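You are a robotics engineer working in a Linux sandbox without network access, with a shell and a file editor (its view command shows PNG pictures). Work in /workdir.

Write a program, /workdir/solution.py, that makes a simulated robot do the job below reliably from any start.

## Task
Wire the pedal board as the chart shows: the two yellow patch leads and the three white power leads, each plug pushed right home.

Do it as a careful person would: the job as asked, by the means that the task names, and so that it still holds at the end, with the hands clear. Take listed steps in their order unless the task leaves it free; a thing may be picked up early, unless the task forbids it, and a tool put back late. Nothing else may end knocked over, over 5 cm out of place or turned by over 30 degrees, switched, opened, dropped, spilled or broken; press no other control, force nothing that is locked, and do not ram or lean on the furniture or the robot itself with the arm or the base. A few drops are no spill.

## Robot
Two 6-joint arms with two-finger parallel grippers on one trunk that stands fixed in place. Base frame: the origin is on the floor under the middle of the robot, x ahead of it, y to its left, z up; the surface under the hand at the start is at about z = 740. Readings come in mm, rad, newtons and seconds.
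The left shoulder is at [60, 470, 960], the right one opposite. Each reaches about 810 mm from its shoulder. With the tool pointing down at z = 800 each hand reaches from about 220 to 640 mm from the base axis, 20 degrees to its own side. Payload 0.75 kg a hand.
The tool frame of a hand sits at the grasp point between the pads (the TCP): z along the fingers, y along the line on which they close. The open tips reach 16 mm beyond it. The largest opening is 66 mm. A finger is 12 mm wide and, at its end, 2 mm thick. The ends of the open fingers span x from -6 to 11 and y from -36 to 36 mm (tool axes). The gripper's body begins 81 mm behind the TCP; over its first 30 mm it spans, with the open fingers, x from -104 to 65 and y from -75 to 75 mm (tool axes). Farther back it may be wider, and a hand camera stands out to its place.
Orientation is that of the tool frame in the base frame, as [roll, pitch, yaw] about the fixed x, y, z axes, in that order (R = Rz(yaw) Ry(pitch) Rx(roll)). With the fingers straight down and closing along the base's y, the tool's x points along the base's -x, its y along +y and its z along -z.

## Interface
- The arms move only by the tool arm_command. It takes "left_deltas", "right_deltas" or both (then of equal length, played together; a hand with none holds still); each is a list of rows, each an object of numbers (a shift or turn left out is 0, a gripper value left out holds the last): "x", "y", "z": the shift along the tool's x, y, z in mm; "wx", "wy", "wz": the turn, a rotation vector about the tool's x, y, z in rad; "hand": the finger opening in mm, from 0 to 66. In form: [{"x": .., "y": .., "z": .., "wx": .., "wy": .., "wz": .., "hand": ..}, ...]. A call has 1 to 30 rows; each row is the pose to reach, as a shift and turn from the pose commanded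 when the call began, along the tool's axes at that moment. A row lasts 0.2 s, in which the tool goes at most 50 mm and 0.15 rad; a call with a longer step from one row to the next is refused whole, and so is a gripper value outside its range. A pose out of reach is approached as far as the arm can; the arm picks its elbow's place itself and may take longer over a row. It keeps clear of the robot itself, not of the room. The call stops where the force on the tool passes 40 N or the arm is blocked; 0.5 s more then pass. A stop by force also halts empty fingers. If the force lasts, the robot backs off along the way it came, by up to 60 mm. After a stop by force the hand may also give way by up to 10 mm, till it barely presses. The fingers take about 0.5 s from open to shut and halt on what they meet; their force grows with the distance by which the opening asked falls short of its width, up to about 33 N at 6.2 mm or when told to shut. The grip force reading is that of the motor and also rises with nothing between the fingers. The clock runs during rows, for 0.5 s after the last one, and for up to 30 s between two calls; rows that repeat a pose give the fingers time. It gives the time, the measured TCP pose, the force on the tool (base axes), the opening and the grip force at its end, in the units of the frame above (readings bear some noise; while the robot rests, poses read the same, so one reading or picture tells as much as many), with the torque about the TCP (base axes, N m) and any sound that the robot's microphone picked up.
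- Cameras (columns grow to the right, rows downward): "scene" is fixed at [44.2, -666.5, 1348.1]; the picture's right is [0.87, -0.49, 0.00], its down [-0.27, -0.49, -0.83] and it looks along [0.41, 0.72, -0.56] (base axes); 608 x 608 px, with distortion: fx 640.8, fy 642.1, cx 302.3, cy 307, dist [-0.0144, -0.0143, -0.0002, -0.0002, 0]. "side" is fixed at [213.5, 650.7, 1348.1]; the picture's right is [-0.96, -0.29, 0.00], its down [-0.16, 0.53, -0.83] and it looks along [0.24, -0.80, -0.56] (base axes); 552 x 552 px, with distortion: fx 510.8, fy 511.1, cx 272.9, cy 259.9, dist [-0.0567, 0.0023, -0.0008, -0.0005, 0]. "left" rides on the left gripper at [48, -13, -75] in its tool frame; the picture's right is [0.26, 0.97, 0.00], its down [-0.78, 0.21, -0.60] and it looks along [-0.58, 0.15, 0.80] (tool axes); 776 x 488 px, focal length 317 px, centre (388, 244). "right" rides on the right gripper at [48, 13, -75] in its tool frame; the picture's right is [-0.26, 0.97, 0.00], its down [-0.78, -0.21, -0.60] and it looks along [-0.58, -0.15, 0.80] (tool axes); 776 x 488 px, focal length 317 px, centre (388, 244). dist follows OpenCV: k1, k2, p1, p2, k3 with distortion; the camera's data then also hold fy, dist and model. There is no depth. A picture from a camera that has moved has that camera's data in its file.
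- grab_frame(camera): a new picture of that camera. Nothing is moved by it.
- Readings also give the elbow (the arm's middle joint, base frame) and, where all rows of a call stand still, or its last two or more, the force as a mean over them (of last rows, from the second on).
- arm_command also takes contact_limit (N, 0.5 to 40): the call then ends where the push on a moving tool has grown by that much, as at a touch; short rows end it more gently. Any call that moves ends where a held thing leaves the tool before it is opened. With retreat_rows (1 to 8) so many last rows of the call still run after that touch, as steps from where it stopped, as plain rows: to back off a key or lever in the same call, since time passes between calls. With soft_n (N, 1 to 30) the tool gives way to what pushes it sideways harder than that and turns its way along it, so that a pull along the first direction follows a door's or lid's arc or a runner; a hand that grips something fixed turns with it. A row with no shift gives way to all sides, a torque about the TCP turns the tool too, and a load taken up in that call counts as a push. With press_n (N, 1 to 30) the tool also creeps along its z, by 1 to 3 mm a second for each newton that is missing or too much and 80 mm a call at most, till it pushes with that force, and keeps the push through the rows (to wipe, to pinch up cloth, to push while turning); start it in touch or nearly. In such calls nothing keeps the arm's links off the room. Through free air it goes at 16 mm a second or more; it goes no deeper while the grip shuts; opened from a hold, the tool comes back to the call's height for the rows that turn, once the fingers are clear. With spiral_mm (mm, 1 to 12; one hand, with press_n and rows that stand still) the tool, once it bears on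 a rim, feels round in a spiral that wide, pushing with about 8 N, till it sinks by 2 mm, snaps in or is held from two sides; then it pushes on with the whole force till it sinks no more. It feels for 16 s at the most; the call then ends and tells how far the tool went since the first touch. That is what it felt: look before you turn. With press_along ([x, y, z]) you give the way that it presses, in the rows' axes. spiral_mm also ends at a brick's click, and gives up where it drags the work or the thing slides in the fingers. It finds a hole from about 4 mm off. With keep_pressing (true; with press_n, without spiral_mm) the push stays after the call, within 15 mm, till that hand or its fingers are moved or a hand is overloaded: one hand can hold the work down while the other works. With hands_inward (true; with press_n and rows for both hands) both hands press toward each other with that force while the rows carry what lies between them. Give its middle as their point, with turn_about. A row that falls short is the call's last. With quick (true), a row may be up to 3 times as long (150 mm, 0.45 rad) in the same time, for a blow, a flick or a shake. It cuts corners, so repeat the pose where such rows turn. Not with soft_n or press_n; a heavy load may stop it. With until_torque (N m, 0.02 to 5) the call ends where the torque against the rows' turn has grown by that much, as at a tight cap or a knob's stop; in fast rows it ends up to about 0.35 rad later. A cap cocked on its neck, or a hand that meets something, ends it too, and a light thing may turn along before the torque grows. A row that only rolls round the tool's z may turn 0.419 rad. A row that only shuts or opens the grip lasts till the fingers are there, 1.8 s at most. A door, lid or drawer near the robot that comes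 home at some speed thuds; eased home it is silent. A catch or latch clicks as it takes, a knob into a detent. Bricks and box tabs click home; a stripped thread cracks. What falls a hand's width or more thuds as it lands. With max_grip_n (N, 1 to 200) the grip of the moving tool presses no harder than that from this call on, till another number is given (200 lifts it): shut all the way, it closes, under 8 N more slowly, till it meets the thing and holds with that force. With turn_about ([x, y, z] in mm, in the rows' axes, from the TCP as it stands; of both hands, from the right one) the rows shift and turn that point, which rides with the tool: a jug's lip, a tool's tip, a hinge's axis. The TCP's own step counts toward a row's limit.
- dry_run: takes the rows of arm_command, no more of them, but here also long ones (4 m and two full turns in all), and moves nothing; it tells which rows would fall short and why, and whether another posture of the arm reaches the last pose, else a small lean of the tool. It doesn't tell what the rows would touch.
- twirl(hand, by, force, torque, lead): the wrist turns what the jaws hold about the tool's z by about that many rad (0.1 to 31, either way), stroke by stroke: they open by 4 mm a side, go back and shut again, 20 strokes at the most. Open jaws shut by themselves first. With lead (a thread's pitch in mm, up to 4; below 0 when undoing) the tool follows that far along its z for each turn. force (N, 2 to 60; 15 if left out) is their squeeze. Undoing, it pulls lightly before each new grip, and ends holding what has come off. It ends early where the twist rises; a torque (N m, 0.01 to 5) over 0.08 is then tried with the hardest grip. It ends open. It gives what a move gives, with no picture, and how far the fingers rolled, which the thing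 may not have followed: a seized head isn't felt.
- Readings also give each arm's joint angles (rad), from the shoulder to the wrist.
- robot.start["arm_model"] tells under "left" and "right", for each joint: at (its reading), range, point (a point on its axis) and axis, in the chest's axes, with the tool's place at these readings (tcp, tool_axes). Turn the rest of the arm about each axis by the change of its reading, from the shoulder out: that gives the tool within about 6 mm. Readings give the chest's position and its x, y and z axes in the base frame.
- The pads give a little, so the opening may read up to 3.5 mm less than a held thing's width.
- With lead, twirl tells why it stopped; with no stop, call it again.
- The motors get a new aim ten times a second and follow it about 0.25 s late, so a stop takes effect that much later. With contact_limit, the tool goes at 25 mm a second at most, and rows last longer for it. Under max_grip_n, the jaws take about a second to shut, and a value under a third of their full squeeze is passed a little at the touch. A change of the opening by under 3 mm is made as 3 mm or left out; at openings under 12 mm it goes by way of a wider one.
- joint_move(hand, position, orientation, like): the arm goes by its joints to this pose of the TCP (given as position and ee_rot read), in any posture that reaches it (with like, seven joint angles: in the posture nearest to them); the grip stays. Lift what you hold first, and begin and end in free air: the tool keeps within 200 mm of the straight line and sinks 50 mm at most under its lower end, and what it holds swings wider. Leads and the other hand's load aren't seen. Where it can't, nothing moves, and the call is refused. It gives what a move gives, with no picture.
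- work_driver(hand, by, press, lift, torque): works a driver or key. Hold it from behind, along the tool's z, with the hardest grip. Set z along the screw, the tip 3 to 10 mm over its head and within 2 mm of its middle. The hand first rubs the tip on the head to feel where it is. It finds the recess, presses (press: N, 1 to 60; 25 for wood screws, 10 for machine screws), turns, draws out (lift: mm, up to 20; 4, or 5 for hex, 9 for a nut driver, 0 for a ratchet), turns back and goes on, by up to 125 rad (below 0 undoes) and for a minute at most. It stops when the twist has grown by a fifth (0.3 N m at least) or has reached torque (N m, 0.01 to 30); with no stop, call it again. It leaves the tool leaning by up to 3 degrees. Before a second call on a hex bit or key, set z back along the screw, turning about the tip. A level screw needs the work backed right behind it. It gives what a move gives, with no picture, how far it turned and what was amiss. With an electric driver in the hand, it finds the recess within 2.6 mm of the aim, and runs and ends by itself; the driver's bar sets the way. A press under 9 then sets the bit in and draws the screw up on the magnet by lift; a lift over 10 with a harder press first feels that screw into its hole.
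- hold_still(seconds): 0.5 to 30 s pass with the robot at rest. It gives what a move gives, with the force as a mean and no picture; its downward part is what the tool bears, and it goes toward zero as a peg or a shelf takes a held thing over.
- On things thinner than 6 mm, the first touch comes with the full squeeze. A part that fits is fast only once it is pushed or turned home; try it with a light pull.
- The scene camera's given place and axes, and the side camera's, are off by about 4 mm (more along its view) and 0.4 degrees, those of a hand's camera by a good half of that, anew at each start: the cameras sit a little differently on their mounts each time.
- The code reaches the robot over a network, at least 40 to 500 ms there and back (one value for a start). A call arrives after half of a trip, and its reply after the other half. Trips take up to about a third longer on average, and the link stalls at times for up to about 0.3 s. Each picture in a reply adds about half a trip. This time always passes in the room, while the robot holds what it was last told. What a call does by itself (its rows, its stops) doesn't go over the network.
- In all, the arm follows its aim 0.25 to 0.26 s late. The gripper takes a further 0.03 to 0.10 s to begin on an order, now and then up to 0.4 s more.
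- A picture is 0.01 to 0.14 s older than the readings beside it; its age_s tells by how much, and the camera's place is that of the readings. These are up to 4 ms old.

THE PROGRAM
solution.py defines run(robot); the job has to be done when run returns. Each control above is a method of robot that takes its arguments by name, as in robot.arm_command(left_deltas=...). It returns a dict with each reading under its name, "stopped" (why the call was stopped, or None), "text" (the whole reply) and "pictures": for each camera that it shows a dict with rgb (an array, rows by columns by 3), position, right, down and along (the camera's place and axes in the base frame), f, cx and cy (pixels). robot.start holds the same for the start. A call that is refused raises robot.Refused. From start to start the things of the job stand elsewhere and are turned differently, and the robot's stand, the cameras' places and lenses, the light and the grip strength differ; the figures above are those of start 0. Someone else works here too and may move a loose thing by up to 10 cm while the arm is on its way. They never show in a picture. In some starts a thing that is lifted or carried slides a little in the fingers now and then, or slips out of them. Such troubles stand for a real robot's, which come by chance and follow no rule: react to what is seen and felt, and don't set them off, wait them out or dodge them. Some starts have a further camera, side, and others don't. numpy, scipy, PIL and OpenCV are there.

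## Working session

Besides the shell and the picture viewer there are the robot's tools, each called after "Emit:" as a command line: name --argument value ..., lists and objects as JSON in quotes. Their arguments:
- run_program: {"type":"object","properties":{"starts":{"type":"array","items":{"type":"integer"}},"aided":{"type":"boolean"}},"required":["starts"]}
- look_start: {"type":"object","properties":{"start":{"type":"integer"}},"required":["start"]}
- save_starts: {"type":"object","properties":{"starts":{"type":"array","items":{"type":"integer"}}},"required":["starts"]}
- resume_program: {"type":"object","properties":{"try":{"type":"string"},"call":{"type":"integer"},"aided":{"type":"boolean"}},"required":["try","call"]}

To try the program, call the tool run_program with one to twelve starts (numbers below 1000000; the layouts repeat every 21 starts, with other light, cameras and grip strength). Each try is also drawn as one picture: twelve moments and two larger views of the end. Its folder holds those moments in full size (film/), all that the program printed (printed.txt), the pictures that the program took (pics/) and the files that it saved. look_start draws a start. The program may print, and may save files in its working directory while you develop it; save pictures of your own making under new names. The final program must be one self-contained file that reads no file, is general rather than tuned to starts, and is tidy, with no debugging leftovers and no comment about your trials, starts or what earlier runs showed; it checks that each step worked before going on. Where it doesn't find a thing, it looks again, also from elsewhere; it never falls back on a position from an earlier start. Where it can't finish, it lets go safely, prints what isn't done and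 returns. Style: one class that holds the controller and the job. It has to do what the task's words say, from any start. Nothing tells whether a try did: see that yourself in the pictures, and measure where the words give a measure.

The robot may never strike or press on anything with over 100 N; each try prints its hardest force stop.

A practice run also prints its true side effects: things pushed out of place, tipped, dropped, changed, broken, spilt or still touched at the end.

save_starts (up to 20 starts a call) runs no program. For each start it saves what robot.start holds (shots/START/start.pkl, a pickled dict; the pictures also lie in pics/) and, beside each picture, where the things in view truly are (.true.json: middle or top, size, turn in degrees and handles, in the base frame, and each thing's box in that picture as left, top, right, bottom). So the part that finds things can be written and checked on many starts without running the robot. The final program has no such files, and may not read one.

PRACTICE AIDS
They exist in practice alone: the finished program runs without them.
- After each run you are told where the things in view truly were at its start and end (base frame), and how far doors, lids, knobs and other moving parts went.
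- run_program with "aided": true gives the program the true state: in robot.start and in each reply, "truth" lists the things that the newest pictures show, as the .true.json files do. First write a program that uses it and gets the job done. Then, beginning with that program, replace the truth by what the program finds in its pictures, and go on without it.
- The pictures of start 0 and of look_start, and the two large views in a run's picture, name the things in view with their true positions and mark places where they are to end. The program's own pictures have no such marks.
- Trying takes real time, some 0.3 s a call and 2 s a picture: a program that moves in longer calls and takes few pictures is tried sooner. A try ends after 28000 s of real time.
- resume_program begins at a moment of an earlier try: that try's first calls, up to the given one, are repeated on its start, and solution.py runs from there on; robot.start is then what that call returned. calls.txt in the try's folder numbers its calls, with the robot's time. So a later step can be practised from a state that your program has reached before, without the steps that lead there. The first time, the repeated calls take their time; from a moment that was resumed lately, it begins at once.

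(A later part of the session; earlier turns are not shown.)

```bash
cd /workdir; sed -n 420,900p job.py
```

```text
        """Look for the tops of the boxes anywhere on the table and track the likeliest places."""
        scale, size, middle, places = .5, (500, 200), AHEAD + [40, -40, TOP], []
        camera, image = self.board() @ self.camera(hand), cv2.GaussianBlur(rgb, (0, 0), 1).astype(np.float32)
        boxes = {name: self.draw_box(name, scale) for name in BOXES}
        for yaw in np.radians(np.arange(-20, 21, 5)):
            turn = rot(yaw * EZ)
            view = self.rectify(image, camera, middle, -turn @ EY, -turn @ EX, size, scale)
            for name, box in boxes.items():
                _, score, _, (x, y) = cv2.minMaxLoc(cv2.matchTemplate(view, box, cv2.TM_CCOEFF_NORMED))
                offset = np.array([y + (box.shape[0] - size[1]) / 2, x + (box.shape[1] - size[0]) / 2, 0]) / scale
                origin = middle - turn @ (offset + [31, BOXES[name][0], TOP])
                places.append((score, np.r_[origin - AHEAD, yaw, self.state[4:]]))
        best = 0, self.state, self.cov
        for _, guess in sorted(places, key=lambda place: -place[0])[:5]:
            best = max(best, self.track(hand, rgb, (10, 6, 3, 2), guess), key=lambda fit: fit[0])
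            if best[0] >= 14:
                break
        return best

    def doubt_board(self, shift):
        self.cov[BOARD, BOARD] += np.array([shift, shift, 0, shift / 200]) ** 2

    def find_board(self, hand, rgb):
        """Search the whole picture for the board, which may have been moved."""
        before, cov, arm = self.board(), self.cov.copy(), self.arms[hand]
        if arm.sighted:
            self.doubt_board(60)
        count, state, spread = self.search_board(hand, rgb)
        if count < 7:
            self.cov = cov
            return False
        self.state, self.cov, arm.sighted = state, spread, True
        change = inv(self.board()) @ before
        for plug in self.loose():
            plug.pose = np.r_[(change @ np.r_[plug.pose[:3], 1])[:3], plug.pose[3] + np.arcsin(change[1, 0]), 0]
        return True

    def look(self, hand, expected=0):
        """Take a picture and let the board in it correct the estimate; under so many landmarks, search for it."""
        arm, rgb = self.arms[hand], self.robot.grab_frame(camera=hand)['pictures'][hand]['rgb']
        for reaches in ((5, 2), (9, 4, 2))[expected > 0:]:
            arm.matches, state, cov = self.track(hand, rgb, reaches, self.state)
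            if arm.matches > 1:
                break
        arm.fixed = arm.matches >= max(2, expected) and arm.sighted
        if arm.fixed:
            self.state, self.cov = state, cov
        elif expected:
            arm.fixed = self.find_board(hand, rgb)
        return rgb

    # ---------------------------------------------------------------- seeing fingers and plugs

    def find_edges(self, image, points, normals, reach, floor):
        """For each point, the nearby place along its normal where the image falls most steeply."""
        steps = np.arange(-reach - 1, reach + 1.01, .5)
        where = (points[:, None] + normals[:, None] * steps[:, None]).astype(np.float32)
        values = cv2.remap(image, where[..., 0], where[..., 1], cv2.INTER_LINEAR, borderMode=cv2.BORDER_REPLICATE)
        fall, steps = values[:, :-2] - values[:, 2:], steps[1:-1]
        k = np.argmax((fall * np.exp(-.5 * (steps / reach) ** 2))[:, 1:-1], 1) + 1
        before, at, after = (fall[np.arange(len(k)), k + d] for d in (-1, 0, 1))
        return points + normals * (steps[k] + .5 * self.peak(before, at, after))[:, None], at > floor

    def fit_outline(self, outline, image, floor, prior, cov, free, reaches, sigma):
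        """Fit outline(x), image points and their outward normals, to the edges of a bright thing."""
        x, spread, good = prior, cov, np.zeros(1, bool)
        for reach in reaches:
            points, normals = outline(x)
            edges, good = self.find_edges(image, points, normals, reach, floor)
            if good.sum() < 8:
                return prior, cov, 0.
            x, spread, miss = self.refine(lambda y: ((outline(y)[0] - edges) * normals).sum(1, keepdims=True)[good],
                                          prior, cov, x, free, sigma, 2 * reach)
        return x, spread, (miss < .9).sum() / len(good)

    def fit_fingers(self, hand, rgb):
        """Correct the camera's mount by the outline of the fingertips."""
        corners = np.array([[-11.3, 2.6, -12], [-1.5, 0, 16], [8.3, 0, 16], [8.3, 2.6, 16], [12.4, 10.9, -4]])
        corners[:, 1] += .505 * self.reading[hand + '_grip_width']
        edges = [(corners[a] * [1, side, 1], (corners[a + 1] - corners[a]) * [1, side, 1], side, t)
                 for side in (-1, 1) for a in (0, 1, 3) for t in np.linspace(.1, .9, 8 if a == 1 else 14)]
        start, along, side, t = map(np.array, zip(*edges))
        points = start + along * t[:, None]

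        def outline(x):
            camera = self.mount(hand, x)
            seen = self.project(camera, points)
            tangent = unit(self.project(camera, points + .01 * along) - seen)
            return seen, tangent[:, ::-1] * [1, -1] * side[:, None]

        image = cv2.GaussianBlur(-np.sqrt(rgb.max(2).astype(np.float32)), (0, 0), .8)
        state, cov, share = self.fit_outline(outline, image, .4, self.state, self.cov, MOUNT[hand],
                                             (16, 16, 10, 5, 3, 2), 1.5)
        if share > .5:
            self.state, self.cov = state, cov
        return share

    @staticmethod
    def plug_colour(rgb, kind):
        """Picture that is bright where the colour is that of such a plug."""
        red, green, blue = cv2.split(rgb.astype(np.float32))
        warm = np.minimum(red, green)
        return cv2.GaussianBlur(np.minimum(warm, blue) if kind == 'white' else warm - blue, (0, 0), .6)

    def plug_outline(self, camera, kind, front, axis, grown=0.):
        """Image points round a plug's body and their outward normals; front and axis may be stacks."""
        front, axis = front[..., None, :], axis[..., None, :]
        across = unit(np.cross(axis, camera[:3, 3] - front))
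        near = np.cross(across, axis)
        s = np.linspace(0, BODY[kind], 14)[1:-1, None]
        angle = np.radians([12, 24, 36, 48, 132, 144, 156, 168])[:, None]
        parts = [(front - s * axis + side * RADIUS[kind] * across, axis + 0 * s) for side in (-1, 1)]
        for end, angles in ((1, np.r_[angle, np.radians([[66], [82], [98], [114]])]), (-1, angle)):
            rounding = ROUNDING[kind][end < 0]
            middle = front - axis * (rounding if end > 0 else BODY[kind] - rounding)
            bulge = -near * np.sign(((camera[:3, 3] - middle) * axis).sum(-1, keepdims=True) * end)
            parts.append((middle + (RADIUS[kind] - rounding) * (np.cos(angles) * across + np.sin(angles) * bulge),
                          np.cos(angles) * bulge - np.sin(angles) * across))
        points, along = (np.concatenate(part, -2) for part in zip(*parts))
        seen = self.project(camera, points)
        normals = unit(self.project(camera, points + .01 * along) - seen)[..., ::-1] * [1, -1]
        outward = ((seen - self.project(camera, front - BODY[kind] / 2 * axis)) * normals).sum(-1, keepdims=True)
        normals *= np.sign(outward)
        local = (points - camera[:3, 3]) @ camera[:3, :3]
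        slant = np.hypot(1, (normals * local[..., :2] / local[..., 2:]).sum(-1, keepdims=True))
        margin = np.repeat([0, *ROUNDING[kind]], [24, 12, 8])[:, None] + grown
        return seen + normals * margin * 317.2 / local[..., 2:] * slant, normals

    @staticmethod
    def heading(yaw, pitch=0.):
        return np.stack([np.cos(yaw) * np.cos(pitch), np.sin(yaw) * np.cos(pitch), np.sin(pitch) + 0 * yaw], -1)

    def fit_plug(self, camera, image, kind, guess, spread, reaches):
        """Fit x, y, z, yaw and pitch of a plug; gives them and the share of the outline that was seen."""
        prior = np.r_[guess, 0.]

        def outline(x):
            seen, normals = self.plug_outline(camera, kind, x[:3], self.heading(x[3], x[4]))
            return seen + normals * x[5], normals

        x, _, share = self.fit_outline(outline, image, 10, prior, np.diag(np.r_[spread, .3] ** 2), range(6),
                                       reaches, .5)
        return x[:5], share

    def find_plugs(self, camera, image, kind):
        """Plugs of this kind that lie on the table before the board."""
        def mean(points):
            where = points.astype(np.float32)
            return cv2.remap(image, where[..., 0], where[..., 1], cv2.INTER_LINEAR, borderValue=np.nan).mean(1)

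        def on_axis(front, axis, first, last):
            return mean(self.project(camera, front[:, None] + axis[:, None] * np.linspace(first, last, 8)[:, None]))

        level = TABLE + RADIUS[kind]
        middle, size = np.array([-180, 0, level]), (900, 350)
        view = self.rectify(image, camera, middle, -EY, -EX, size, 1.)
        view = cv2.morphologyEx(view, cv2.MORPH_TOPHAT, np.ones((29, 29), np.uint8))
        thick = cv2.erode(view, cv2.getStructuringElement(cv2.MORPH_ELLIPSE, (7, 7)))
        thick = cv2.GaussianBlur(thick, (0, 0), 3)
        rows, columns = np.nonzero((thick > 12) & (thick == cv2.dilate(thick, np.ones((11, 11), np.uint8))))
        plugs = []
        for k in np.argsort(-thick[rows, columns])[:24]:
            centre = middle + [(size[1] - 1) / 2 - rows[k], (size[0] - 1) / 2 - columns[k], 0]
            yaw, slide = (a.ravel() for a in np.meshgrid(np.radians(np.arange(0, 360, 8)), np.arange(4, 24, 3.)))
            axis = self.heading(yaw)
            front = centre + axis * slide[:, None]
            inside, outside = (mean(self.plug_outline(camera, kind, front, axis, grown)[0]) for grown in (-2, 2.5))
            rear, ahead = on_axis(front, axis, -30, -42), on_axis(front, axis, 3, 15)
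            score = np.nan_to_num(inside - outside + .3 * (rear - ahead))
            best = np.argmax(score)
            if score[best] < 60:
                continue
            pose, share = self.fit_plug(camera, image, kind, np.r_[front[best], yaw[best], 0],
                                        [3, 3, .3, .15, .01], (4, 2))
            body, sleeve, pin = (on_axis(pose[None, :3], self.heading(pose[None, 3]), *part)[0]
                                 for part in ((-22, -5), (-33, -40), (6, 13)))
            if share > .6 and sleeve > max(.55 * body, pin) and pose[0] < -2:
                plugs.append(SimpleNamespace(kind=kind, pose=pose, share=share, score=score[best]))
        return plugs

    def see_seated(self, camera, image, plug):
        """Measure how far a plug stands out of its socket, if it is there and in plain view."""
        for out in np.arange(0, TIP[plug.kind], 7):
            pose, share = self.fit_plug(camera, image, plug.kind, self.home(plug) - [out, 0, 0, 0, 0],
                                        [3, .5, .3, .02, .02], (6, 4, 2))
            if share > (.75 if plug.seated and plug.gap is None else .9):
                plug.seated, plug.pose, plug.slack = True, self.home(plug), STILL
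                plug.gap = FLUSH[plug.kind] - pose[0]
                return

    def distinct(self, plugs):
        kept = []
        for plug in sorted(plugs, key=lambda plug: -plug.score * plug.share):
            if all(norm(self.plug_middle(plug.pose) - self.plug_middle(other.pose)) > 10 for other in kept):
                kept.append(plug)
        return kept

    def plug_middle(self, pose):
        return pose[:3] - 13 * self.heading(pose[3], pose[4])

    @staticmethod
    def plug_frame(pose):
        return frame(rot(pose[3] * EZ) @ rot(-pose[4] * EY), pose[:3])

    # ---------------------------------------------------------------- planning

    def strain(self, hand, pose):
        """How awkward this pose of the board frame is for the arm; infinite if it is of no use."""
        q, corners = self.posture(hand, pose) - self.state[LASTING[hand]], GRIPPER @ pose.T
        hits = ((corners[:, 0] > -3) & (corners[:, 2] < 45) & (abs(corners[:, 1]) < 280)).any()
        if hits or corners[:6, 2].min() < TABLE + 5:
            return np.inf
        if q[1] > 1.17 or q[2] < .42 or abs(q[3]) > 2.2 or q[4] < .24 or abs(q[5]) > 2.9:
            return np.inf
        excess = np.maximum(0, [q[1] - 1.05, .9 - q[2], q[3], .5 - q[4]])
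        return excess ** 2 @ [60, 4, .5, 12]

    def reachable(self, hand, pose):
        """The pose, drawn toward the arm's shoulder as far as needed."""
        shoulder = (inv(self.board()) @ self.chest @ np.r_[self.arms[hand].points[1], 1])[:3]
        step = 15 * unit((shoulder - pose[:3, 3]) * [1, 1, 0])
        for _ in range(25):
            if self.strain(hand, pose) < 1.2:
                break
            pose = shifted(pose, *step)
        return pose

    def grasp_pose(self, kind, pose, tilt, up=0., roll=0., ahead=0., skew=0.):
        """Tool pose round the plug's body, with the fingertips level with its underside."""
        back = max(0, 16 * np.sin(tilt) - 8.3 * np.cos(tilt))
        rise = 16 * np.cos(tilt) + 8.3 * np.sin(tilt) - RADIUS[kind] + up
        site = frame(rot(skew * EZ) @ rot(roll * EX), (ahead - 14) * EX)
        return self.plug_frame(pose) @ site @ self.posed([-back, 0, rise], tilt)

    @staticmethod
    def opening(kind, skew):
        return 2 * RADIUS[kind] + 8 + 25 * skew ** 2

    def cramped(self, pose, opening):
        """The cost of the fingers, which widen toward the hand, bearing on a seated plug or on its sleeve."""
        points = [(x, plug.pose[1], 0, 1) for plug in self.plugs if plug.seated for x in range(-52, 0, 5)]
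        points = np.reshape(points, (-1, 4)).T
        x, y, z, _ = inv(pose) @ points
        touched = (z < 16) & (abs(x - 1) < 16 - .27 * z) & (abs(y) < 16.5 + opening / 2 - .42 * z)
        return np.where(points[0] < -35, 3.5, CRAMPED)[touched].max(initial=0)

    def grasp_costs(self, kind, pose, ahead=0., skew=0.):
        """Strain for each hand (rows) and tilt (columns) of holding a plug in this pose."""
        poses = [self.grasp_pose(kind, pose, tilt, ahead=ahead, skew=skew) for tilt in TILTS]
        strains = np.array([[self.strain(hand, grasp) for grasp in poses] for hand in HANDS])
        return strains + [self.cramped(grasp, self.opening(kind, skew)) + 7 * abs(skew) for grasp in poses]

    @staticmethod
    def cheapest(costs):
        """The hand and the tilt with the least of these costs."""
        if np.isinf(costs.min()):
            raise Setback('the plug is out of reach')
        side, k = np.unravel_index(costs.argmin(), costs.shape)
        return HANDS[side], TILTS[k]

    def seat_costs(self, hand, kind, socket, tilt):
        """Strain for each roll about the plug's axis of pushing it into this socket."""
        seat = np.array([0, SOCKETS[socket], 0, 0, 0])
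        poses = [self.grasp_pose(kind, seat, tilt, 0, roll) for roll in ROLLS]
        low = [max(0, -(GRIPPER[:6] @ pose[2]).min()) for pose in poses]
        return np.array([2 * self.strain(hand, pose) for pose in poses]) + abs(ROLLS) + np.array(low) / 30

    def socket_costs(self, kind, socket):
        costs = [[self.seat_costs(hand, kind, socket, tilt).min() for tilt in TILTS] for hand in HANDS]
        return costs + np.array([np.inf, 2, .6, .1, 0, .5])

    def loose(self, kind=None):
        return [plug for plug in self.plugs if not plug.seated and kind in (None, plug.kind)]

    def pair(self, kind, found):
        """The likeliest leads among these plugs, each with its left plug first, and the worst mismatch."""
        def mismatch(a, b):
            gap = b.pose[:3] - a.pose[:3]
            return abs(norm(gap) - 48) + abs(gap @ self.heading(a.pose[3])) + 50 * (1 - np.cos(a.pose[3] - b.pose[3]))

        plugs = [plug for plug in found if plug.kind == kind and plug.share > .75][:8]
        table = {(i, k): mismatch(plugs[i], plugs[k]) for i, k in permutations(range(len(plugs)), 2)}
        ways = [list(zip(order[::2], order[1::2])) for order in permutations(range(len(plugs)), 2 * len(WIRING[kind]))]
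        if not ways:
            return None, np.inf
        best = min(ways, key=lambda way: sum(map(table.get, way)))
        leads = [sorted((plugs[i], plugs[k]), key=lambda plug: -plug.pose[1]) for i, k in best]
        return leads, max(map(table.get, best))

    def assign(self, kind, leads):
        """Give each lead the sockets that are easiest for it."""
        sockets = {name: self.socket_costs(kind, name) for pair in WIRING[kind] for name in pair}
        grasps = {id(plug): self.grasp_costs(kind, plug.pose) for lead in leads for plug in lead}

        def effort(lead, pair):
            ways = [abs(plug.pose[1] - SOCKETS[name]) for plug, name in zip(lead, pair)]
            return min(ways) / 50 + max(ways) / 200 + sum(
                min((grasps[id(plug)] + sockets[name]).min(), sockets[name].min() + RELAY, 10)
                for plug, name in zip(lead, pair))

        for lead, pair in zip(leads, min(permutations(WIRING[kind]), key=lambda pairs: sum(map(effort, leads, pairs)))):
            for plug, partner, name in zip(lead, lead[::-1], pair):
                plug.partner, plug.socket, plug.seated, plug.gap = partner, name, False, None
                plug.firm, plug.pushed, plug.slack = False, False, STILL
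                plug.turns = plug.fails = plug.slides = 0
                self.plugs.append(plug)

    def course(self, kind, first, last):
        """Likely course in plan of a lead whose plugs have these poses."""
        ways = self.heading(np.array([first[3], last[3]]))[:, :2]
        rears = np.array([first[:2], last[:2]]) - SLEEVE_END * ways
        leaning = unit(ways + .7 * ways[::-1] * [[first[2] == 0], [last[2] == 0]])
        chord = rears[0] - rears[1]
        pulls = rears - .62 * np.sqrt(max(CABLE[kind] ** 2 - chord @ chord, 100)) * leaning
        across = unit(chord - chord @ unit(leaning.sum(0)) * unit(leaning.sum(0)))
        pulls += np.outer([.5, -.5], across) * (105 - (pulls[0] - pulls[1]) @ across)
        t = np.linspace(0, 1, 40)[:, None]
        cable = (1 - t) ** 3 * rears[0] + 3 * t * (1 - t) * ((1 - t) * pulls[0] + t * pulls[1]) + t ** 3 * rears[1]
        return np.r_[np.linspace(first[:2], rears[0], 5), cable, np.linspace(rears[1], last[:2], 5)]

    def crowding(self, points, pose):
        """How much these points of a lead are in the way of grasping and lifting a plug; 1 is right over it."""
        body, pin = (norm(points - (pose[:3] + ahead * self.heading(pose[3]))[:2], axis=-1).min(-1)
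                     for ahead in (-13, 12))
        return np.maximum(np.maximum(0, 1 - body / 45) ** 2, .5 * np.maximum(0, 1 - pin / 35) ** 2)

    @staticmethod
    def home(plug):
        return np.array([0, SOCKETS[plug.socket], 0, 0, 0])

    @staticmethod
    def trailed(plug, pose, other):
        """Likely pose of a loose plug once its partner has been carried home from the other pose."""
        side = np.sign(SOCKETS[plug.partner.socket] - SOCKETS[plug.socket])
        ahead, aside = -other[0], side * (SOCKETS[plug.partner.socket] - other[1])
        close = np.clip((110 - norm(pose[:2] - other[:2])) / 60, 0, 1)
        pushed, pulled = close * max(0, ahead - 45) * np.exp(-max(0, aside) / 40), max(0, aside - 120)
        shift = .54 * pushed - .05 * pulled, side * (.08 * pulled - .72 * pushed - 3), 0
        return np.r_[pose[:3] + shift, side * np.radians(11 - .38 * ahead - .17 * aside) + .27 * np.sin(pose[3]), 0]

    def hindrance(self, plug, pose, other, courses):
        """Trouble to expect in wiring a plug from this pose, for each lead (rows) and each set of its seated ends."""
        seated, near = np.array([[0, 0], [1, 0], [0, 1], [1, 1]]), norm(courses - pose[:2], axis=-1)
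        bodies = np.stack([near[..., :5].min(-1), near[..., -5:].min(-1)], -1)
        blocked = (np.clip(3 - bodies / 15, 0, 1.5) * seated).sum(-1)
        own = self.course(plug.kind, pose, other)[:25]
        apart = cdist(courses.reshape(-1, 2), own).reshape(len(courses), 4, -1).min(-1)
        dragged = np.maximum(0, 1 - apart / 20) * norm(pose[:2] - self.home(plug)[:2]) / [1000, 1000, 1000, 2000]
        cover = self.crowding(courses, pose)
        taut = .5 * (norm(courses[..., 0, :] - courses[..., -1, :], axis=-1) / CABLE['white']) ** 4 * [0, 0, 0, 1]
        weights = [.4 if plug.kind == 'yellow' else .7, 1, 1, 1]
        return blocked + cover ** 2 + (cover + dragged) * weights + taut + [0, .03, .03, 0]

    def forecast(self, poses):
        """For each plug, the least trouble to expect in all if the wiring goes on with it from these poses.

        The yellow leads come first, unless one of their plugs cannot be wired while the white ones lie about."""
        count = len(self.plugs)
        homes, table = [self.home(plug) for plug in self.plugs], np.zeros((count, 2, count // 2, 4))
        later = [poses[i] if plug.seated or plug.partner.seated else self.trailed(plug, poses[i], poses[i ^ 1])
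                 for i, plug in enumerate(self.plugs)]
        courses = np.array([[self.course(self.plugs[i].kind, *ends) for ends in (
            poses[i:i + 2], (homes[i], later[i + 1]), (later[i], homes[i + 1]), homes[i:i + 2])]
            for i in range(0, count, 2)])
        for (i, plug), second in product(enumerate(self.plugs), (0, 1)):
            pose, other = (later[i], homes[i ^ 1]) if second else (poses[i], poses[i ^ 1])
            doubt = (pose - poses[i]) * [1, 1, 0, 0, 0]
            table[i, second] = np.max([self.hindrance(plug, pose + doubt * t, other, courses)
                                       for t in ((-.8, -.3, .3) if second else (0,))], 0)
            apart = np.sign(homes[i ^ 1][1] - homes[i][1]) * (other[1] - pose[1])
            table[i, second, i // 2] = .05 * second + max(0, 1 - apart / (90 if second else 40)) ** 2
        sets, bits = np.arange(2 ** count)[:, None], np.arange(count)
        done = sets >> bits & 1
        costs = sum(table[bits, done[:, bits ^ 1], lead, sets >> 2 * lead & 3] for lead in range(count // 2))
        awaited = [plug.kind == 'yellow' and plug.turns < PATIENCE for plug in self.plugs]
        barred = done | np.outer(~done[:, awaited].all(1), [plug.kind == 'white' for plug in self.plugs])
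        least = np.zeros(len(sets))
        for _ in bits:
            totals = np.where(barred, np.inf, costs + least[sets | 1 << bits])
            least = np.r_[totals[:-1].min(1), 0]
        now = sum(plug.seated << i for i, plug in enumerate(self.plugs))
        return totals[now], costs[now]

    def next_move(self):
        """The plug to take next and, if it had better be shifted out of the others' way first, where to."""
        poses = [plug.pose for plug in self.plugs]
        totals, costs = self.forecast(poses)
        first = np.argmin(totals + [plug.fails // 3 + 5 * (plug.slack > STILL) for plug in self.plugs])
        best = totals.min(), self.plugs[first], None
        fresh = [i for i, plug in enumerate(self.plugs) if not plug.seated and plug.turns < 2 and plug.slack <= STILL]
        for i, both, x, y in product(fresh, (False, True), (0, -45, 40), (-70, -40, 0, 40, 70)):
            group = [i, i ^ 1][:1 + both]
            price = sum(SHIFT + costs[k] for k in group)
            if price > best[0] or both and (i ^ 1 not in fresh or (poses[i][1] - poses[i ^ 1][1]) * (y or 1) < 0):
                continue
            trial = [np.r_[pose[0] + x, pose[1] + y, TABLE + RADIUS[plug.kind], .8 * np.sin(pose[3]) + y / 300, 0]
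                     if k in group else pose for k, (plug, pose) in enumerate(zip(self.plugs, poses))]
            kind, spot = self.plugs[i].kind, trial[i]
            if abs(spot[1]) < 285 and -170 < spot[0] < -TIP[kind] - 35 and self.grasp_costs(kind, spot).min() < 1:
                total = price + self.forecast(trial)[0].min()
                best = min(best, (total, self.plugs[i], spot), key=lambda move: move[0])
        return best[1:]

    def staging(self, plug, grasps, sockets):
        """Where to lay a plug that no arm can take to its socket at once; gives that pose and the costs."""
        points = np.vstack([self.course(other.kind, other.pose, other.partner.pose) for other in self.plugs
                            if other is not plug and other.partner is not plug])
        spots = []
        for x in (-70, -100, -130, -160):
            for y in np.arange(-260, 261, 15.):
                span = y - plug.partner.pose[1]
                pose = np.array([x, y, TABLE + RADIUS[plug.kind], np.radians(np.clip(.28 * span, -60, 60)), 0])
                cost = (abs(y - plug.pose[1]) + abs(y - SOCKETS[plug.socket]) - x / 2) / 200
                spots.append((cost + 6 * self.crowding(points, pose) + max(0, abs(span) - 220) / 20, pose))
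        best = np.inf, None, None
        for cost, pose in sorted(spots, key=lambda spot: spot[0]):
            if cost < best[0]:
                there = self.grasp_costs(plug.kind, pose)
                carry = grasps + there + CARRYING
                best = min(best, (cost + carry.min() + (there + sockets).min(), pose, carry), key=lambda b: b[0])
        return best[1:]

    @staticmethod
    def in_the_way(kind, points, along, aside=0., margin=0.):
        """How many of these points, given along and across a plug, fingers would meet that come down at this place."""
        return (abs(points - [along - 15, aside]) < np.array([10, RADIUS[kind] + 8]) + margin).all(1).sum()

    @staticmethod
    def over_pin(kind, points, along=0., aside=0., margin=0.):
        """How many of these points lie over the pin of a plug at this place, which would pick their lead up."""
        half = TIP[kind] / 2 - 1
        return (abs(points - [along + half, aside]) < np.array([half, 2.5]) + margin).all(1).sum()

    def overhung(self, plug, aside):
        """Whether a loose plug lies under a seated one, or at most so far aside."""
        beside = any(abs(other.pose[1] - plug.pose[1]) < aside for other in self.plugs if other.seated)
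        return beside and not plug.seated and plug.pose[0] > -60

    def way_out(self, plug, points):
        """Where and how far askew to pinch a plug that is hemmed in, the pose to slide it to and the strains.

        From under a seated plug it goes straight back; if it is itself out of reach, it is drawn by its cable."""
        kind, ways = plug.kind, []
        for ahead, skew in product(SITES, SKEWS):
            start = self.grasp_costs(kind, plug.pose, ahead, skew) + TILTS
            swing = (14 - ahead) * (self.heading(plug.pose[3] + skew) - self.heading(plug.pose[3]))
            for along, aside in product((-45, -25, 0, 25, 45), (-25, 0, 25)):
                if along >= 0 and not ((along or aside) and ahead > -SLEEVE_END / 2):
                    continue
                shift = rot(plug.pose[3] * EZ) @ [along, aside, 0]
                pose = plug.pose + np.r_[shift + swing, skew, 0]
                strains = start + self.grasp_costs(kind, pose, ahead)
                swept = sum(self.in_the_way(kind, points, ahead + t * along, t * aside) for t in (0, 0, 0, .33, .67))
                left = sum(count(kind, points, along + 3, aside, margin)
                           for count in (self.in_the_way, self.over_pin) for margin in (2, 8)) / 2
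                edge = max(0, pose[0] + TIP[kind] + 18, -170 - pose[0], abs(pose[1]) - 285)
                sideways = abs(shift[1]) * self.overhung(plug, 35)
                stuck = 50 * (self.grasp_costs(kind, pose).min() >= CRAMPED)
                effort = SITES[ahead] + norm(shift) / 10 + strains.min() + stuck
                ways.append((swept + left + 5 * edge + 20 * sideways + effort, (ahead, skew), shift, pose, strains))
        return min(ways, key=lambda way: way[0])[1:]

    # ---------------------------------------------------------------- moving about

    def park(self, hand, aside=400, height=980):
        home = inv(self.board()) @ self.posed([330, aside * SIDE[hand], height], 0)
        if norm(home[:3, 3] - self.tool(hand)[:3, 3]) > 60:
            self.sweep(hand, home, 90)

    def travel(self, hand, goal, level, opening=None, stride=40.):
        """Sweep to the goal with the other arm out of the way."""
        other = HANDS[hand == 'left']
        ends = [(self.board() @ pose)[1, 3] for pose in (self.tool(hand), goal)]
        if min(SIDE[hand] * (y - self.read_pose(other)[1, 3]) for y in ends) < 300:
            self.park(other)
        self.sweep(hand, goal, level, opening, stride)

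    def backed_out(self, hand, level):
        """The pose from which to lift the hand to this level.

        By a seated lead, which its fingers may lie under, or when it was caught, it first leaves along their length."""
```

```bash
cd /workdir; sed -n 900,1383p job.py
```

```text
        By a seated lead, which its fingers may lie under, or when it was caught, it first leaves along their length."""
        here = self.tool(hand)
        near = here[0, 3] > -110 and any(plug.seated and abs(plug.pose[1] - here[1, 3]) < 70 for plug in self.plugs)
        way = max(60 * self.arms[hand].caught, near * (here[2, 3] - min(level, 15)) / here[2, 2])
        poses = [shifted(here, *-way * share * here[:3, 2]) for share in (1, .75, .5, .25)]
        return next((pose for pose in poses if self.strain(hand, pose) < np.inf), here)

    def sweep(self, hand, goal, level, opening=None, stride=45.):
        """Go up to this level at least, across and down to the goal.

        The tool turns as it would with evenly moving joints, which keeps the wrist from straightening."""
        out = self.backed_out(hand, level)
        start, end = (shifted(pose, z=max(0, level - pose[2, 3])) for pose in (out, goal))
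        first, last = self.posture(hand, start), self.posture(hand, end)
        path = [out, start]
        for t in np.linspace(0, 1, int(abs(last - first)[3:].max() / .2) + 2)[1:-1]:
            turn = (inv(self.board()) @ self.chain(hand, first + (last - first) * t)[0])[:3, :3]
            path.append(frame(turn, start[:3, 3] + (end[:3, 3] - start[:3, 3]) * t))
        self.go(hand, *path, end, goal, opening=opening, stride=stride)

    def press(self, hand, mouth, force, lead=0.):
        """Square the held plug up on this point of the face and load the joints to push with this force (N).

        The first joint is weak; past its limit the socket's wall takes a sideways share instead."""
        arm, plug, board = self.arms[hand], self.held(hand), self.board()
        error, inside = self.state[LASTING[hand]] + self.state[PASSING[hand]], TIP[arm.plug.kind] - plug[0, 3]
        goal = board @ frame(rot(arm.roll * EX), mouth + (plug[0, 3] + lead) * EX) @ inv(arm.hold)
        q = self.inverse(hand, goal, arm.q + error)[0] - error
        jac, lever = self.chain(hand, q)[1], goal[:3, :3] @ (arm.hold[:3] @ [inside / 2, 0, 0, 1])
        ahead, aside = (jac.T @ np.r_[way, np.cross(lever, way)] / 1000 / STIFFNESS for way in board[:3, :2].T)
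        limit = min(.12, 78 / norm(jac[:3, 0]))
        load = force * ahead - aside * (force * ahead[0] - np.clip(force * ahead[0], -limit, limit)) / aside[0]
        way = np.linalg.solve(jac, np.r_[board[:3, 0], 0, 0, 0])
        lag = np.r_[np.where(way > 0, arm.lag[1], arm.lag[0])[:3], arm.lag.mean(0)[3:]]
        aim, arm.aim = arm.aim, q + lag + load
        if not self.play(hand, [self.chain(hand, aim + (arm.aim - aim) * t)[0] for t in (.5, 1, 1)]):
            raise Setback(self.reading['stopped'] or 'the arm cannot follow')

    # ---------------------------------------------------------------- finding the work

    def prepare(self):
        """Calibrate both cameras on the fingers and on the board."""
        for hand, arm in self.arms.items():
            for x, y in ((None, None), (380, 130), (340, 230), (330, 60), (420, 200)):
                if x is not None and not arm.sighted:
                    self.travel(hand, inv(self.board()) @ self.posed([x, y * SIDE[hand], 990], 0), 150)
                if not arm.sighted:
                    rgb = self.look(hand)
                    self.fit_fingers(hand, rgb)
                    self.find_board(hand, rgb)
            if not arm.sighted:
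                raise Setback('the pedal board was not found')

    def overlook(self, x, y):
        """Look down on this place of the table and measure the seated plugs; gives the camera and its pictures."""
        hand = HANDS[int((self.board() @ [x, y, 0, 1])[1] < 0)]
        self.travel(hand, self.reachable(hand, self.posed([x, y, 140], 0)), 100, 66)
        rgb = self.look(hand, 6)
        camera, images = self.camera(hand), {kind: self.plug_colour(rgb, kind) for kind in WIRING}
        for plug in self.plugs:
            near = self.arms[hand].fixed and abs(SOCKETS[plug.socket] - camera[1, 3]) < 130
            if near and (plug.seated or plug.slack >= LOST):
                self.see_seated(camera, images[plug.kind], plug)
        return camera, images

    def survey(self, x, y, kinds):
        """The loose plugs of these kinds that can be seen from over this place."""
        camera, images = self.overlook(x, y)
        return [plug for kind in kinds for plug in self.find_plugs(camera, images[kind], kind)]

    def clutter(self, plug):
        """Look down on a loose plug; gives the points of other leads near it, along and across it.

        The pin shines down its middle, so a lead over it is told by being bright across its whole width."""
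        x, y = self.plug_middle(plug.pose)[:2]
        camera, images = self.overlook(min(x - 40, -100), y)
        pose, share = self.fit_plug(camera, images[plug.kind], plug.kind, plug.pose, [5, 5, .3, .1, .01], (10, 6, 3, 2))
        if share < SEEN:
            plug.slack = 30
            raise Setback('the plug is not where it was')
        plug.pose, way, points = pose, self.heading(pose[3]), []
        along, aside = np.meshgrid(np.arange(-85, 86), np.arange(-50, 51))
        pin = (abs(aside) < 6) & (along > -3) & (along < TIP[plug.kind] + 5)
        shiny = pin | (abs(aside) < RADIUS[plug.kind] - 2) & (along > -BODY[plug.kind]) & (along < 0)
        width = np.interp(along, [-85, -SLEEVE_END, -32, -29], [31, 5, 6, RADIUS[plug.kind] + 2.5])
        own = pin | (abs(aside) < width) & (along < 5)
        for kind, image in images.items():
            view = self.rectify(image, camera, pose[:3], way, np.cross(EZ, way), along.shape[::-1], 1.)
            view = cv2.morphologyEx(view, cv2.MORPH_TOPHAT, np.ones((25, 25), np.uint8))
            view /= np.median([other.score for other in self.plugs if other.kind == kind])
            bright = cv2.morphologyEx(np.uint8(view > .35), cv2.MORPH_OPEN, np.ones((3, 3), np.uint8)) > 0
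            bright &= ~(own if kind == plug.kind else shiny)
            cover = (abs(aside) < 6) & (along > 2) & (along < TIP[plug.kind] + 8) & (view > .6)
            if cover[abs(aside[:, 0]) < 4].any(1).all():
                bright |= cover
            points.append(np.stack([along, aside], -1)[bright])
        overhead = [(x, other.pose[1]) for other in self.plugs if other.seated for x in np.arange(-50, 0, .3)]
        overhead = (np.reshape(overhead, (-1, 2)) - pose[:2]) @ rot(pose[3] * EZ)[:2, :2]
        return np.r_[self.bridged(np.vstack(points)), overhead]

    @staticmethod
    def bridged(points):
        """These points near a plug, and the piece of lead across its body that joins those on its two sides."""
        left, right = points[points[:, 1] > 0], points[points[:, 1] < 0]
        apart = cdist(left, right)
        if not apart.size or apart.min() > 34:
            return points
        first, last = np.unravel_index(apart.argmin(), apart.shape)
        bridge = np.linspace(left[first], right[last], int(4 * apart.min()))
        return np.r_[points, bridge[bridge[:, 0] < 0]]

    def find_leads(self):
        found = []
        for k, (x, y) in enumerate(VIEWS):
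            found = self.distinct(found + self.survey(x, y, WIRING))
            leads, mismatches = zip(*(self.pair(kind, found) for kind in WIRING))
            if k >= 3 and max(mismatches) < 15:
                break
        if None in leads:
            raise Setback('not all plugs were found')
        for kind, some in zip(WIRING, leads):
            self.assign(kind, some)

    def locate(self):
        """Find the loose plugs that may have moved, and tell which is which."""
        def weakness(old, new):
            if new is None or new.kind != old.kind:
                return 9 if new is None else 99
            weak = 25 * (max(0, .88 - new.share) + max(0, .65 - new.score / old.score))
            weak += max(0, abs(new.pose[1]) - max(300, abs(old.pose[1]) + 10)) / 15
            return weak if weak < 4.5 and norm(new.pose[:2] - old.partner.pose[:2]) < 420 + old.partner.slack else 99

        def cost(old, new):
            if new is None:
                return weakness(old, new)
            way = norm(old.pose[:2] - new.pose[:2]) + 20 * norm(self.heading(old.pose[3]) - self.heading(new.pose[3]))
            return np.log1p((way / old.slack) ** 2) + weakness(old, new)

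        known, found, visited = self.loose(), [], [(0, 1e3)]
        doubtful, matched = [plug for plug in known if plug.slack > STILL], known
        while doubtful and len(visited) < 12:
            plug = min(doubtful, key=lambda plug: norm(plug.pose[:2] - visited[-1]))
            x, y = self.plug_middle(plug.pose)[:2] + np.random.uniform(-10, 10, 2)
            views = [(min(x - 40, -100), y)] + sorted(VIEWS, key=lambda v: abs(v[1] - y) + abs(v[0] - x + 40) / 2)
            visited.append(next((view for view in views if cdist([view], visited).min() > 35), views[0]))
            found = self.distinct(found + self.survey(*visited[-1], {plug.kind for plug in known}))
            known = self.loose()
            options = found + [None] * len(known)
            costs = np.reshape([cost(a, b) for a in known for b in options], (len(known), len(options)))
            matched = [options[i] for i in linear_sum_assignment(costs)[1]]
            stirred = [new or old for old, new in zip(known, matched)
                       if old.slack > STILL or new and norm(new.pose[:2] - old.pose[:2]) > 15]
            doubtful = [old for old, new in zip(known, matched) if weakness(old, new) > .7 * len(visited) and
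                        any(other.kind == old.kind and norm(old.pose[:2] - other.pose[:2]) < 110 + old.slack
                            for other in stirred)]
        for old, new in zip(known, matched):
            if new is not None:
                old.pose, old.slack = new.pose, STILL

    def doubt_seats(self):
        for plug in self.plugs:
            plug.gap = None

    def inspect(self):
        """Look at the seated plugs whose depth is unknown; once none is loose, at all of them afresh."""
        seated = [plug for plug in self.plugs if plug.seated]
        if not self.loose():
            self.doubt_seats()
        for x, aside in ((-110, 20), (-150, -20), (-150, 60), (-80, -50)):
            for plug in sorted(seated, key=lambda plug: plug.pose[1]):
                if plug.gap is None:
                    self.survey(x, plug.pose[1] + aside, [])

    # ---------------------------------------------------------------- handling a plug

    def held(self, hand):
        return self.tool(hand) @ self.arms[hand].hold

    def check_grip(self, hand, kind, spare=0.):
        if not -1.2 < self.reading[hand + '_grip_width'] - (2 * RADIUS[kind] - 1.7) < 1.2 + spare:
            raise Setback('the fingers do not hold the plug alone')

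    def see_hold(self, hand, kind, rgb):
        """Measure how the plug sits between the fingers."""
        arm = self.arms[hand]
        self.check_grip(hand, kind)
        upright = self.posed([0, 0, 0], arm.tilt)
        plug = upright @ arm.hold
        guess = np.array([plug[0, 3], 0, plug[2, 3], 0, np.arcsin(plug[2, 0])])
        pose, share = self.fit_plug(upright @ self.mount(hand), self.plug_colour(rgb, kind), kind, guess,
                                    [3, .3, 3, .006, .1], (12, 8, 4, 2))
        slid = self.plug_middle(pose) + 13 * EX + self.grasp_pose(kind, np.zeros(5), arm.tilt)[:3, 3]
        if share < .35 or abs(pose[4]) > .3 or abs(slid[0]) > 8 or slid[2] < -3.5:
            raise Setback('the plug sits badly in the fingers')
        arm.hold = inv(upright) @ self.plug_frame(pose)

    def pinch(self, hand, plug, tilt, roll=0., ahead=0., skew=0., leeway=7.):
        """Close the fingers round a plug that lies on the table or sits in its socket; gives their height on it.

        They come down from straight above or, to reach under a seated plug, along their own length."""
        def over(tilt, up, back=0.):
            pose = self.grasp_pose(kind, plug.pose, tilt, up, roll, ahead, skew)
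            return shifted(pose, *-(back + slant * max(0, up)) * self.heading(plug.pose[3] + skew))

        kind, arm, level = plug.kind, self.arms[hand], TABLE + RADIUS[plug.kind]
        arm.tilt, arm.roll, slant = tilt, roll, np.tan(tilt) * self.overhung(plug, 55)
        self.travel(hand, over(tilt, 55, max(0, ahead)), 70, self.opening(kind, skew))
        for up in (20, 6):
            rgb = self.look(hand)
            pose, share = self.fit_plug(self.camera(hand), self.plug_colour(rgb, kind), kind, plug.pose,
                                        [3, 3, 1.5, .1, .05], (12, 12, 6, 3, 2))
            if share < SEEN:
                raise Setback('the plug is not where it was')
            plug.pose = pose if self.plug_middle(pose)[2] > level + 2.5 else np.r_[pose[:2], level, pose[3], 0]
            strains = [min(50, self.strain(hand, over(other, 0))) for other in TILTS]
            arm.tilt = TILTS[np.argmin(strains + 20 * abs(TILTS - tilt))]
            self.go(hand, over(arm.tilt, up), stride=12)
        up = -.5 if plug.pose[2] == level else -2.5
        if self.settle(hand, over(arm.tilt, up), [2.5, 2, 1.5], 3)[2] > leeway:
            raise Setback('something is in the way of the fingers')
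        if not self.grip(hand, 0, 3):
            raise Setback('the fingers caught on something')
        return up

    def pick(self, hand, plug, tilt, roll=0., skew=0.):
        """Take hold of a plug by its body, noting a place on the table where it could be put back."""
        arm, kind, (x, y, _, yaw, _) = self.arms[hand], plug.kind, plug.pose
        up = self.pinch(hand, plug, tilt, roll, 0., skew, 7 if plug.seated or plug.fails > 2 else 3.5)
        self.check_grip(hand, kind, 15 * abs(skew))
        arm.plug, arm.hold = plug, inv(self.grasp_pose(kind, np.zeros(5), arm.tilt, up))
        arm.source = np.array([min(x, -TIP[kind] - 30), y, TABLE + RADIUS[kind], yaw + skew, 0])
        if skew:
            self.go(hand, shifted(self.tool(hand), min(0, -50 - x), 0, 3), stride=12)
            self.check_grip(hand, kind)

    def slide_out(self, plug, points):
        """Draw a plug along the table, out from under or beside the leads that lie at these points."""
        plug.slides += 1
        (ahead, skew), shift, pose, strains = self.way_out(plug, points)
        hand, tilt = self.cheapest(strains)
        self.stir(plug, pose)
        self.pinch(hand, plug, tilt, ahead=ahead, skew=skew)
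        if self.reading[hand + '_grip_width'] > self.opening(plug.kind, skew) - 8:
            raise Setback('the fingers do not hold the plug alone')
        self.go(hand, shifted(self.tool(hand), *shift + EZ), stride=8)
        plug.pose = pose
        self.release(hand)

    def draw_back(self, hand, way, up=0.):
        """Pull the held plug back along its own length."""
        self.go(hand, shifted(self.tool(hand), *(up * EZ - way * self.held(hand)[:3, 0])), stride=12)

    def withdraw(self, hand):
        """Pull the held plug out of its socket."""
        self.draw_back(hand, self.held(hand)[0, 3] + TIP[self.arms[hand].plug.kind] + 5)

    def lay(self, hand, plug, pose):
        """Put the held plug down on the table."""
        arm = self.arms[hand]
        goal, arm.roll = self.grasp_pose(plug.kind, pose, arm.tilt, 1.5), 0.
        level = min(45, goal[2, 3] + norm(goal[:2, 3] - self.tool(hand)[:2, 3]))
        self.travel(hand, shifted(goal, z=10), level, stride=20)
        self.go(hand, goal, stride=6)
        plug.pose = pose
        self.release(hand)

    def release(self, hand):
        arm = self.arms[hand]
        arm.plug = arm.hold = None
        self.grip(hand, min(66, max(20, self.reading[hand + '_grip_width'] + 9)))
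        out = self.backed_out(hand, 60)
        self.go(hand, out, shifted(out, *rot(arm.roll * EX)[:, 2] * max(0, 60 - out[2, 3])), stride=20)

    def push(self, hand, plug, force):
        """Push along the plug, harder whenever it stops, until it snaps home; False if it does not enter.

        A long pin wedges if the hand drifts, so while it slides in it is kept on the line where it entered."""
        kind, self.snapped, here = plug.kind, False, self.held(hand)
        mouth, gap = None, -here[0, 3]
        for _ in range(26):
            before, sliding = gap, 13 < gap < TIP[kind] - 6
            if mouth is None or not sliding:
                mouth = here[:3, 3] + gap * here[:3, 0]
                mouth[0] = 0
            self.press(hand, mouth, force, 3. if sliding else 1.5 * (gap < TIP[kind] - 3))
            here = self.held(hand)
            gap = -here[0, 3]
            if self.snapped:
                self.press(hand, mouth, min(force, 18), 1.)
            if self.snapped or gap < -2.5 or force >= PROBE[kind] and gap > TIP[kind] - 3:
                break
            if before - gap < (2 if force < 25 else .7) or force < 10:
                force += 3
                if force > (16 if gap > 14 else 31 if TIP[kind] - 6 > gap > 1 else 22):
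                    break
        self.press(hand, mouth, 0)
        if force > 20:
            self.doubt_board(4)
        return self.snapped or gap < TIP[kind] - 3

    def make_fast(self, hand, plug):
        """Unless it has snapped in, see how the held plug sits and push again; False if it is not well inside."""
        gap = 0
        for _ in range(3):
            if self.snapped:
                return True
            self.doubt_board(1.5)
            self.see_hold(hand, plug.kind, self.look(hand))
            gap = FLUSH[plug.kind] - self.held(hand)[0, 3]
            if gap > TIP[plug.kind] - 3 or not self.push(hand, plug, 13):
                return False
            if gap < 1.5:
                break
        return self.snapped or gap < TIP[plug.kind] / 2

    def tip_at(self, hand, x, y=0., z=0.):
        """Tool pose that brings the tip of the held plug to this place before its socket."""
        arm = self.arms[hand]
        return frame(rot(arm.roll * EX), [x - TIP[arm.plug.kind], SOCKETS[arm.plug.socket] + y, z]) @ inv(arm.hold)

    def approach(self, hand, plug):
        """Carry the held plug before its socket and check on it and on the board, if need be from higher up."""
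        arm = self.arms[hand]
        arm.roll = self.best_roll(hand, plug, arm.tilt)
        for height, expected in ((30, 3), (75, 5)):
            self.travel(hand, self.tip_at(hand, -15, 0, height), 45, stride=20)
            self.see_hold(hand, plug.kind, self.look(hand, expected))
            if arm.fixed or arm.matches > 1:
                break

    def insert(self, hand, plug):
        """Aim the held plug at its socket and push it home."""
        for y, z in AIMS:
            self.go(hand, self.tip_at(hand, -12, y, z), self.tip_at(hand, -9, y, z), stride=10)
            self.see_hold(hand, plug.kind, self.look(hand))
            self.go(hand, self.tip_at(hand, -5, y, z), stride=5, insist=True)
            if norm(self.settle(hand, self.tip_at(hand, -2, y, z), [3, 1.5, 1.5], 5)[1:]) > 4:
                raise Setback('the plug is held back')
            self.go(hand, self.tip_at(hand, .5, y, z), stride=5)
            if self.push(hand, plug, 4) and self.make_fast(hand, plug):
                return
            self.withdraw(hand)
        raise Setback('the plug does not go into its socket')

    def best_roll(self, hand, plug, tilt):
        return ROLLS[self.seat_costs(hand, plug.kind, plug.socket, tilt).argmin()]

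    def leave_seated(self, hand, plug, firm):
        plug.seated, plug.firm, plug.pose, plug.slack = True, firm, self.home(plug), STILL
        plug.gap = 0. if self.snapped else None
        self.release(hand)

    def stir(self, plug, target):
        """Note which loose plugs may move as this one is taken to the target."""
        swept = np.vstack([self.course(plug.kind, plug.pose + (target - plug.pose) * [t, t, 0, 0, 0], plug.partner.pose)
                           for t in (0, .5, 1)])
        for other in self.loose():
            if cdist(swept, self.course(other.kind, other.pose, other.partner.pose)).min() < 25:
                other.slack = max(other.slack, 15)
        plug.slack, plug.partner.slack = 30, 50

    def wire(self, plug, stage):
        """Take the plug to this place on the table, or else to its socket, or to a place from where an arm can."""
        if plug.slack > STILL:
            raise Setback('the plug is not to be seen')
        points = self.clutter(plug)
        skew = min(SKEWS, key=lambda skew: self.grasp_costs(plug.kind, plug.pose, skew=skew).min())
        grasps, sockets = self.grasp_costs(plug.kind, plug.pose, skew=skew), self.socket_costs(plug.kind, plug.socket)
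        hemmed = self.in_the_way(plug.kind, points, 0) + self.over_pin(plug.kind, points) > 7
        if (hemmed or grasps.min() >= CRAMPED) and plug.slides < 3 or np.isinf(grasps.min()):
            return self.slide_out(plug, points)
        plug.slides = 0
        costs = grasps + (sockets if stage is None else self.grasp_costs(plug.kind, stage) + CARRYING)
        if stage is None and costs.min() > grasps.min() + sockets.min() + RELAY:
            spot, carry = self.staging(plug, grasps, sockets)
            if spot is not None:
                stage, costs = spot, carry
        hand, tilt = self.cheapest(costs)
        self.stir(plug, self.home(plug) if stage is None else stage)
        self.pick(hand, plug, tilt, skew=skew)
        self.draw_back(hand, TIP[plug.kind] + 3, 5)
        if stage is not None:
            return self.lay(hand, plug, stage)
        if not plug.partner.seated:
            plug.partner.pose = self.trailed(plug.partner, plug.partner.pose, plug.pose)
        self.approach(hand, plug)
        self.insert(hand, plug)
        self.leave_seated(hand, plug, self.snapped)

    def reseat(self, plug):
        """Take hold of a plug that stands out of its socket and push it home; if that was of no use, pull it out."""
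        hand, tilt = self.cheapest(self.socket_costs(plug.kind, plug.socket))
        plug.pose = self.home(plug) - [plug.gap or 0, 0, 0, 0, 0]
        try:
            self.pick(hand, plug, tilt, self.best_roll(hand, plug, tilt))
        except Setback:
            if plug.gap is None:
                self.lose(plug, self.home(plug))
            plug.gap = None
            raise
        plug.seated = self.snapped = False
        if plug.pushed and (plug.gap or 0) > 2.5:
            self.withdraw(hand)
            raise Setback('something keeps the plug from going home')
        if not self.make_fast(hand, plug):
            self.withdraw(hand)
            self.insert(hand, plug)
        plug.pushed = True
        self.leave_seated(hand, plug, True)

    @staticmethod
    def lose(plug, place):
        """Note that a plug was last seen at this place and has to be looked for."""
        plug.seated, plug.firm, plug.pushed, plug.slack = False, False, False, LOST
        plug.pose = np.r_[min(-50, place[0]), place[1], TABLE + RADIUS[plug.kind], 0, 0]

    def put_down(self, hand):
        """Put the held plug back, or every other time on a free place, unless it is gone or well inside its socket."""
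        arm = self.arms[hand]
        plug, arm.plug, place = arm.plug, None, self.held(hand)[:3, 3]
        self.lose(plug, place)
        if self.reading[hand + '_grip_width'] > 5 and norm(place - self.home(plug)[:3]) > .55 * TIP[plug.kind]:
            self.draw_back(hand, max(0, place[0] + TIP[plug.kind] + 25))
            grasps = np.full((len(HANDS), len(TILTS)), np.inf)
            grasps[HANDS.index(hand), TILTS == arm.tilt] = 0
            spot = None if plug.fails % 2 else self.staging(plug, grasps, self.socket_costs(plug.kind, plug.socket))[0]
            self.lay(hand, plug, arm.source if spot is None else spot)

    def recover(self):
        """Put down whatever is held and lift the hands."""
        for hand, arm in self.arms.items():
            if arm.plug is not None:
                self.put_down(hand)
            if arm.hold is not None or self.tool(hand)[2, 3] < 45:
                self.release(hand)
            for _ in range(2):
                if not arm.anchored:
                    self.anchor(hand)

    def undone(self):
        return [plug for plug in self.plugs
                if not (plug.seated and plug.firm) or plug.gap is None or plug.gap > (1.5 if plug.pushed else 1)]

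    def advance(self):
        """Do the next step of the job; False when nothing is left to do."""
        self.recover()
        if not self.plugs:
            self.prepare()
            self.find_leads()
        self.locate()
        self.inspect()
        if not self.undone():
            return False
        out = [plug for plug in self.undone() if plug.seated and (plug.turns < 4 or not self.loose())]
        plug, stage = (min(out, key=lambda plug: plug.turns), None) if out else self.next_move()
        plug.turns, plug.fails = plug.turns + 1, plug.fails + 1
        if plug.seated:
            self.reseat(plug)
        else:
            self.wire(plug, stage)
        plug.fails -= 1
        return True

    def attempt(self, step, *arguments):
        """Carry out a step; None if it met with a setback."""
        try:
            return step(*arguments)
        except (Setback, self.robot.Refused, np.linalg.LinAlgError) as why:
            print('Setback:', why)
            return None

    def run(self):
        """Work until every plug has been seen home or the arms keep snagging; clear the hands, tell what is left."""
        for _ in range(STEPS):
            if self.stops >= STOPS or self.attempt(self.advance) is False:
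                break
        for _ in range(2):
            self.attempt(self.recover)
            for hand in sorted(HANDS, key=lambda hand: SIDE[hand] * self.read_pose(hand)[1, 3]):
                self.attempt(self.park, hand, 170, 1030)
        if not self.plugs:
            print('Not done: the board or its leads were not found.')
        for plug in self.undone():
            print(f'Not done: the {plug.kind} plug of {plug.socket} is not known to be home.')
```

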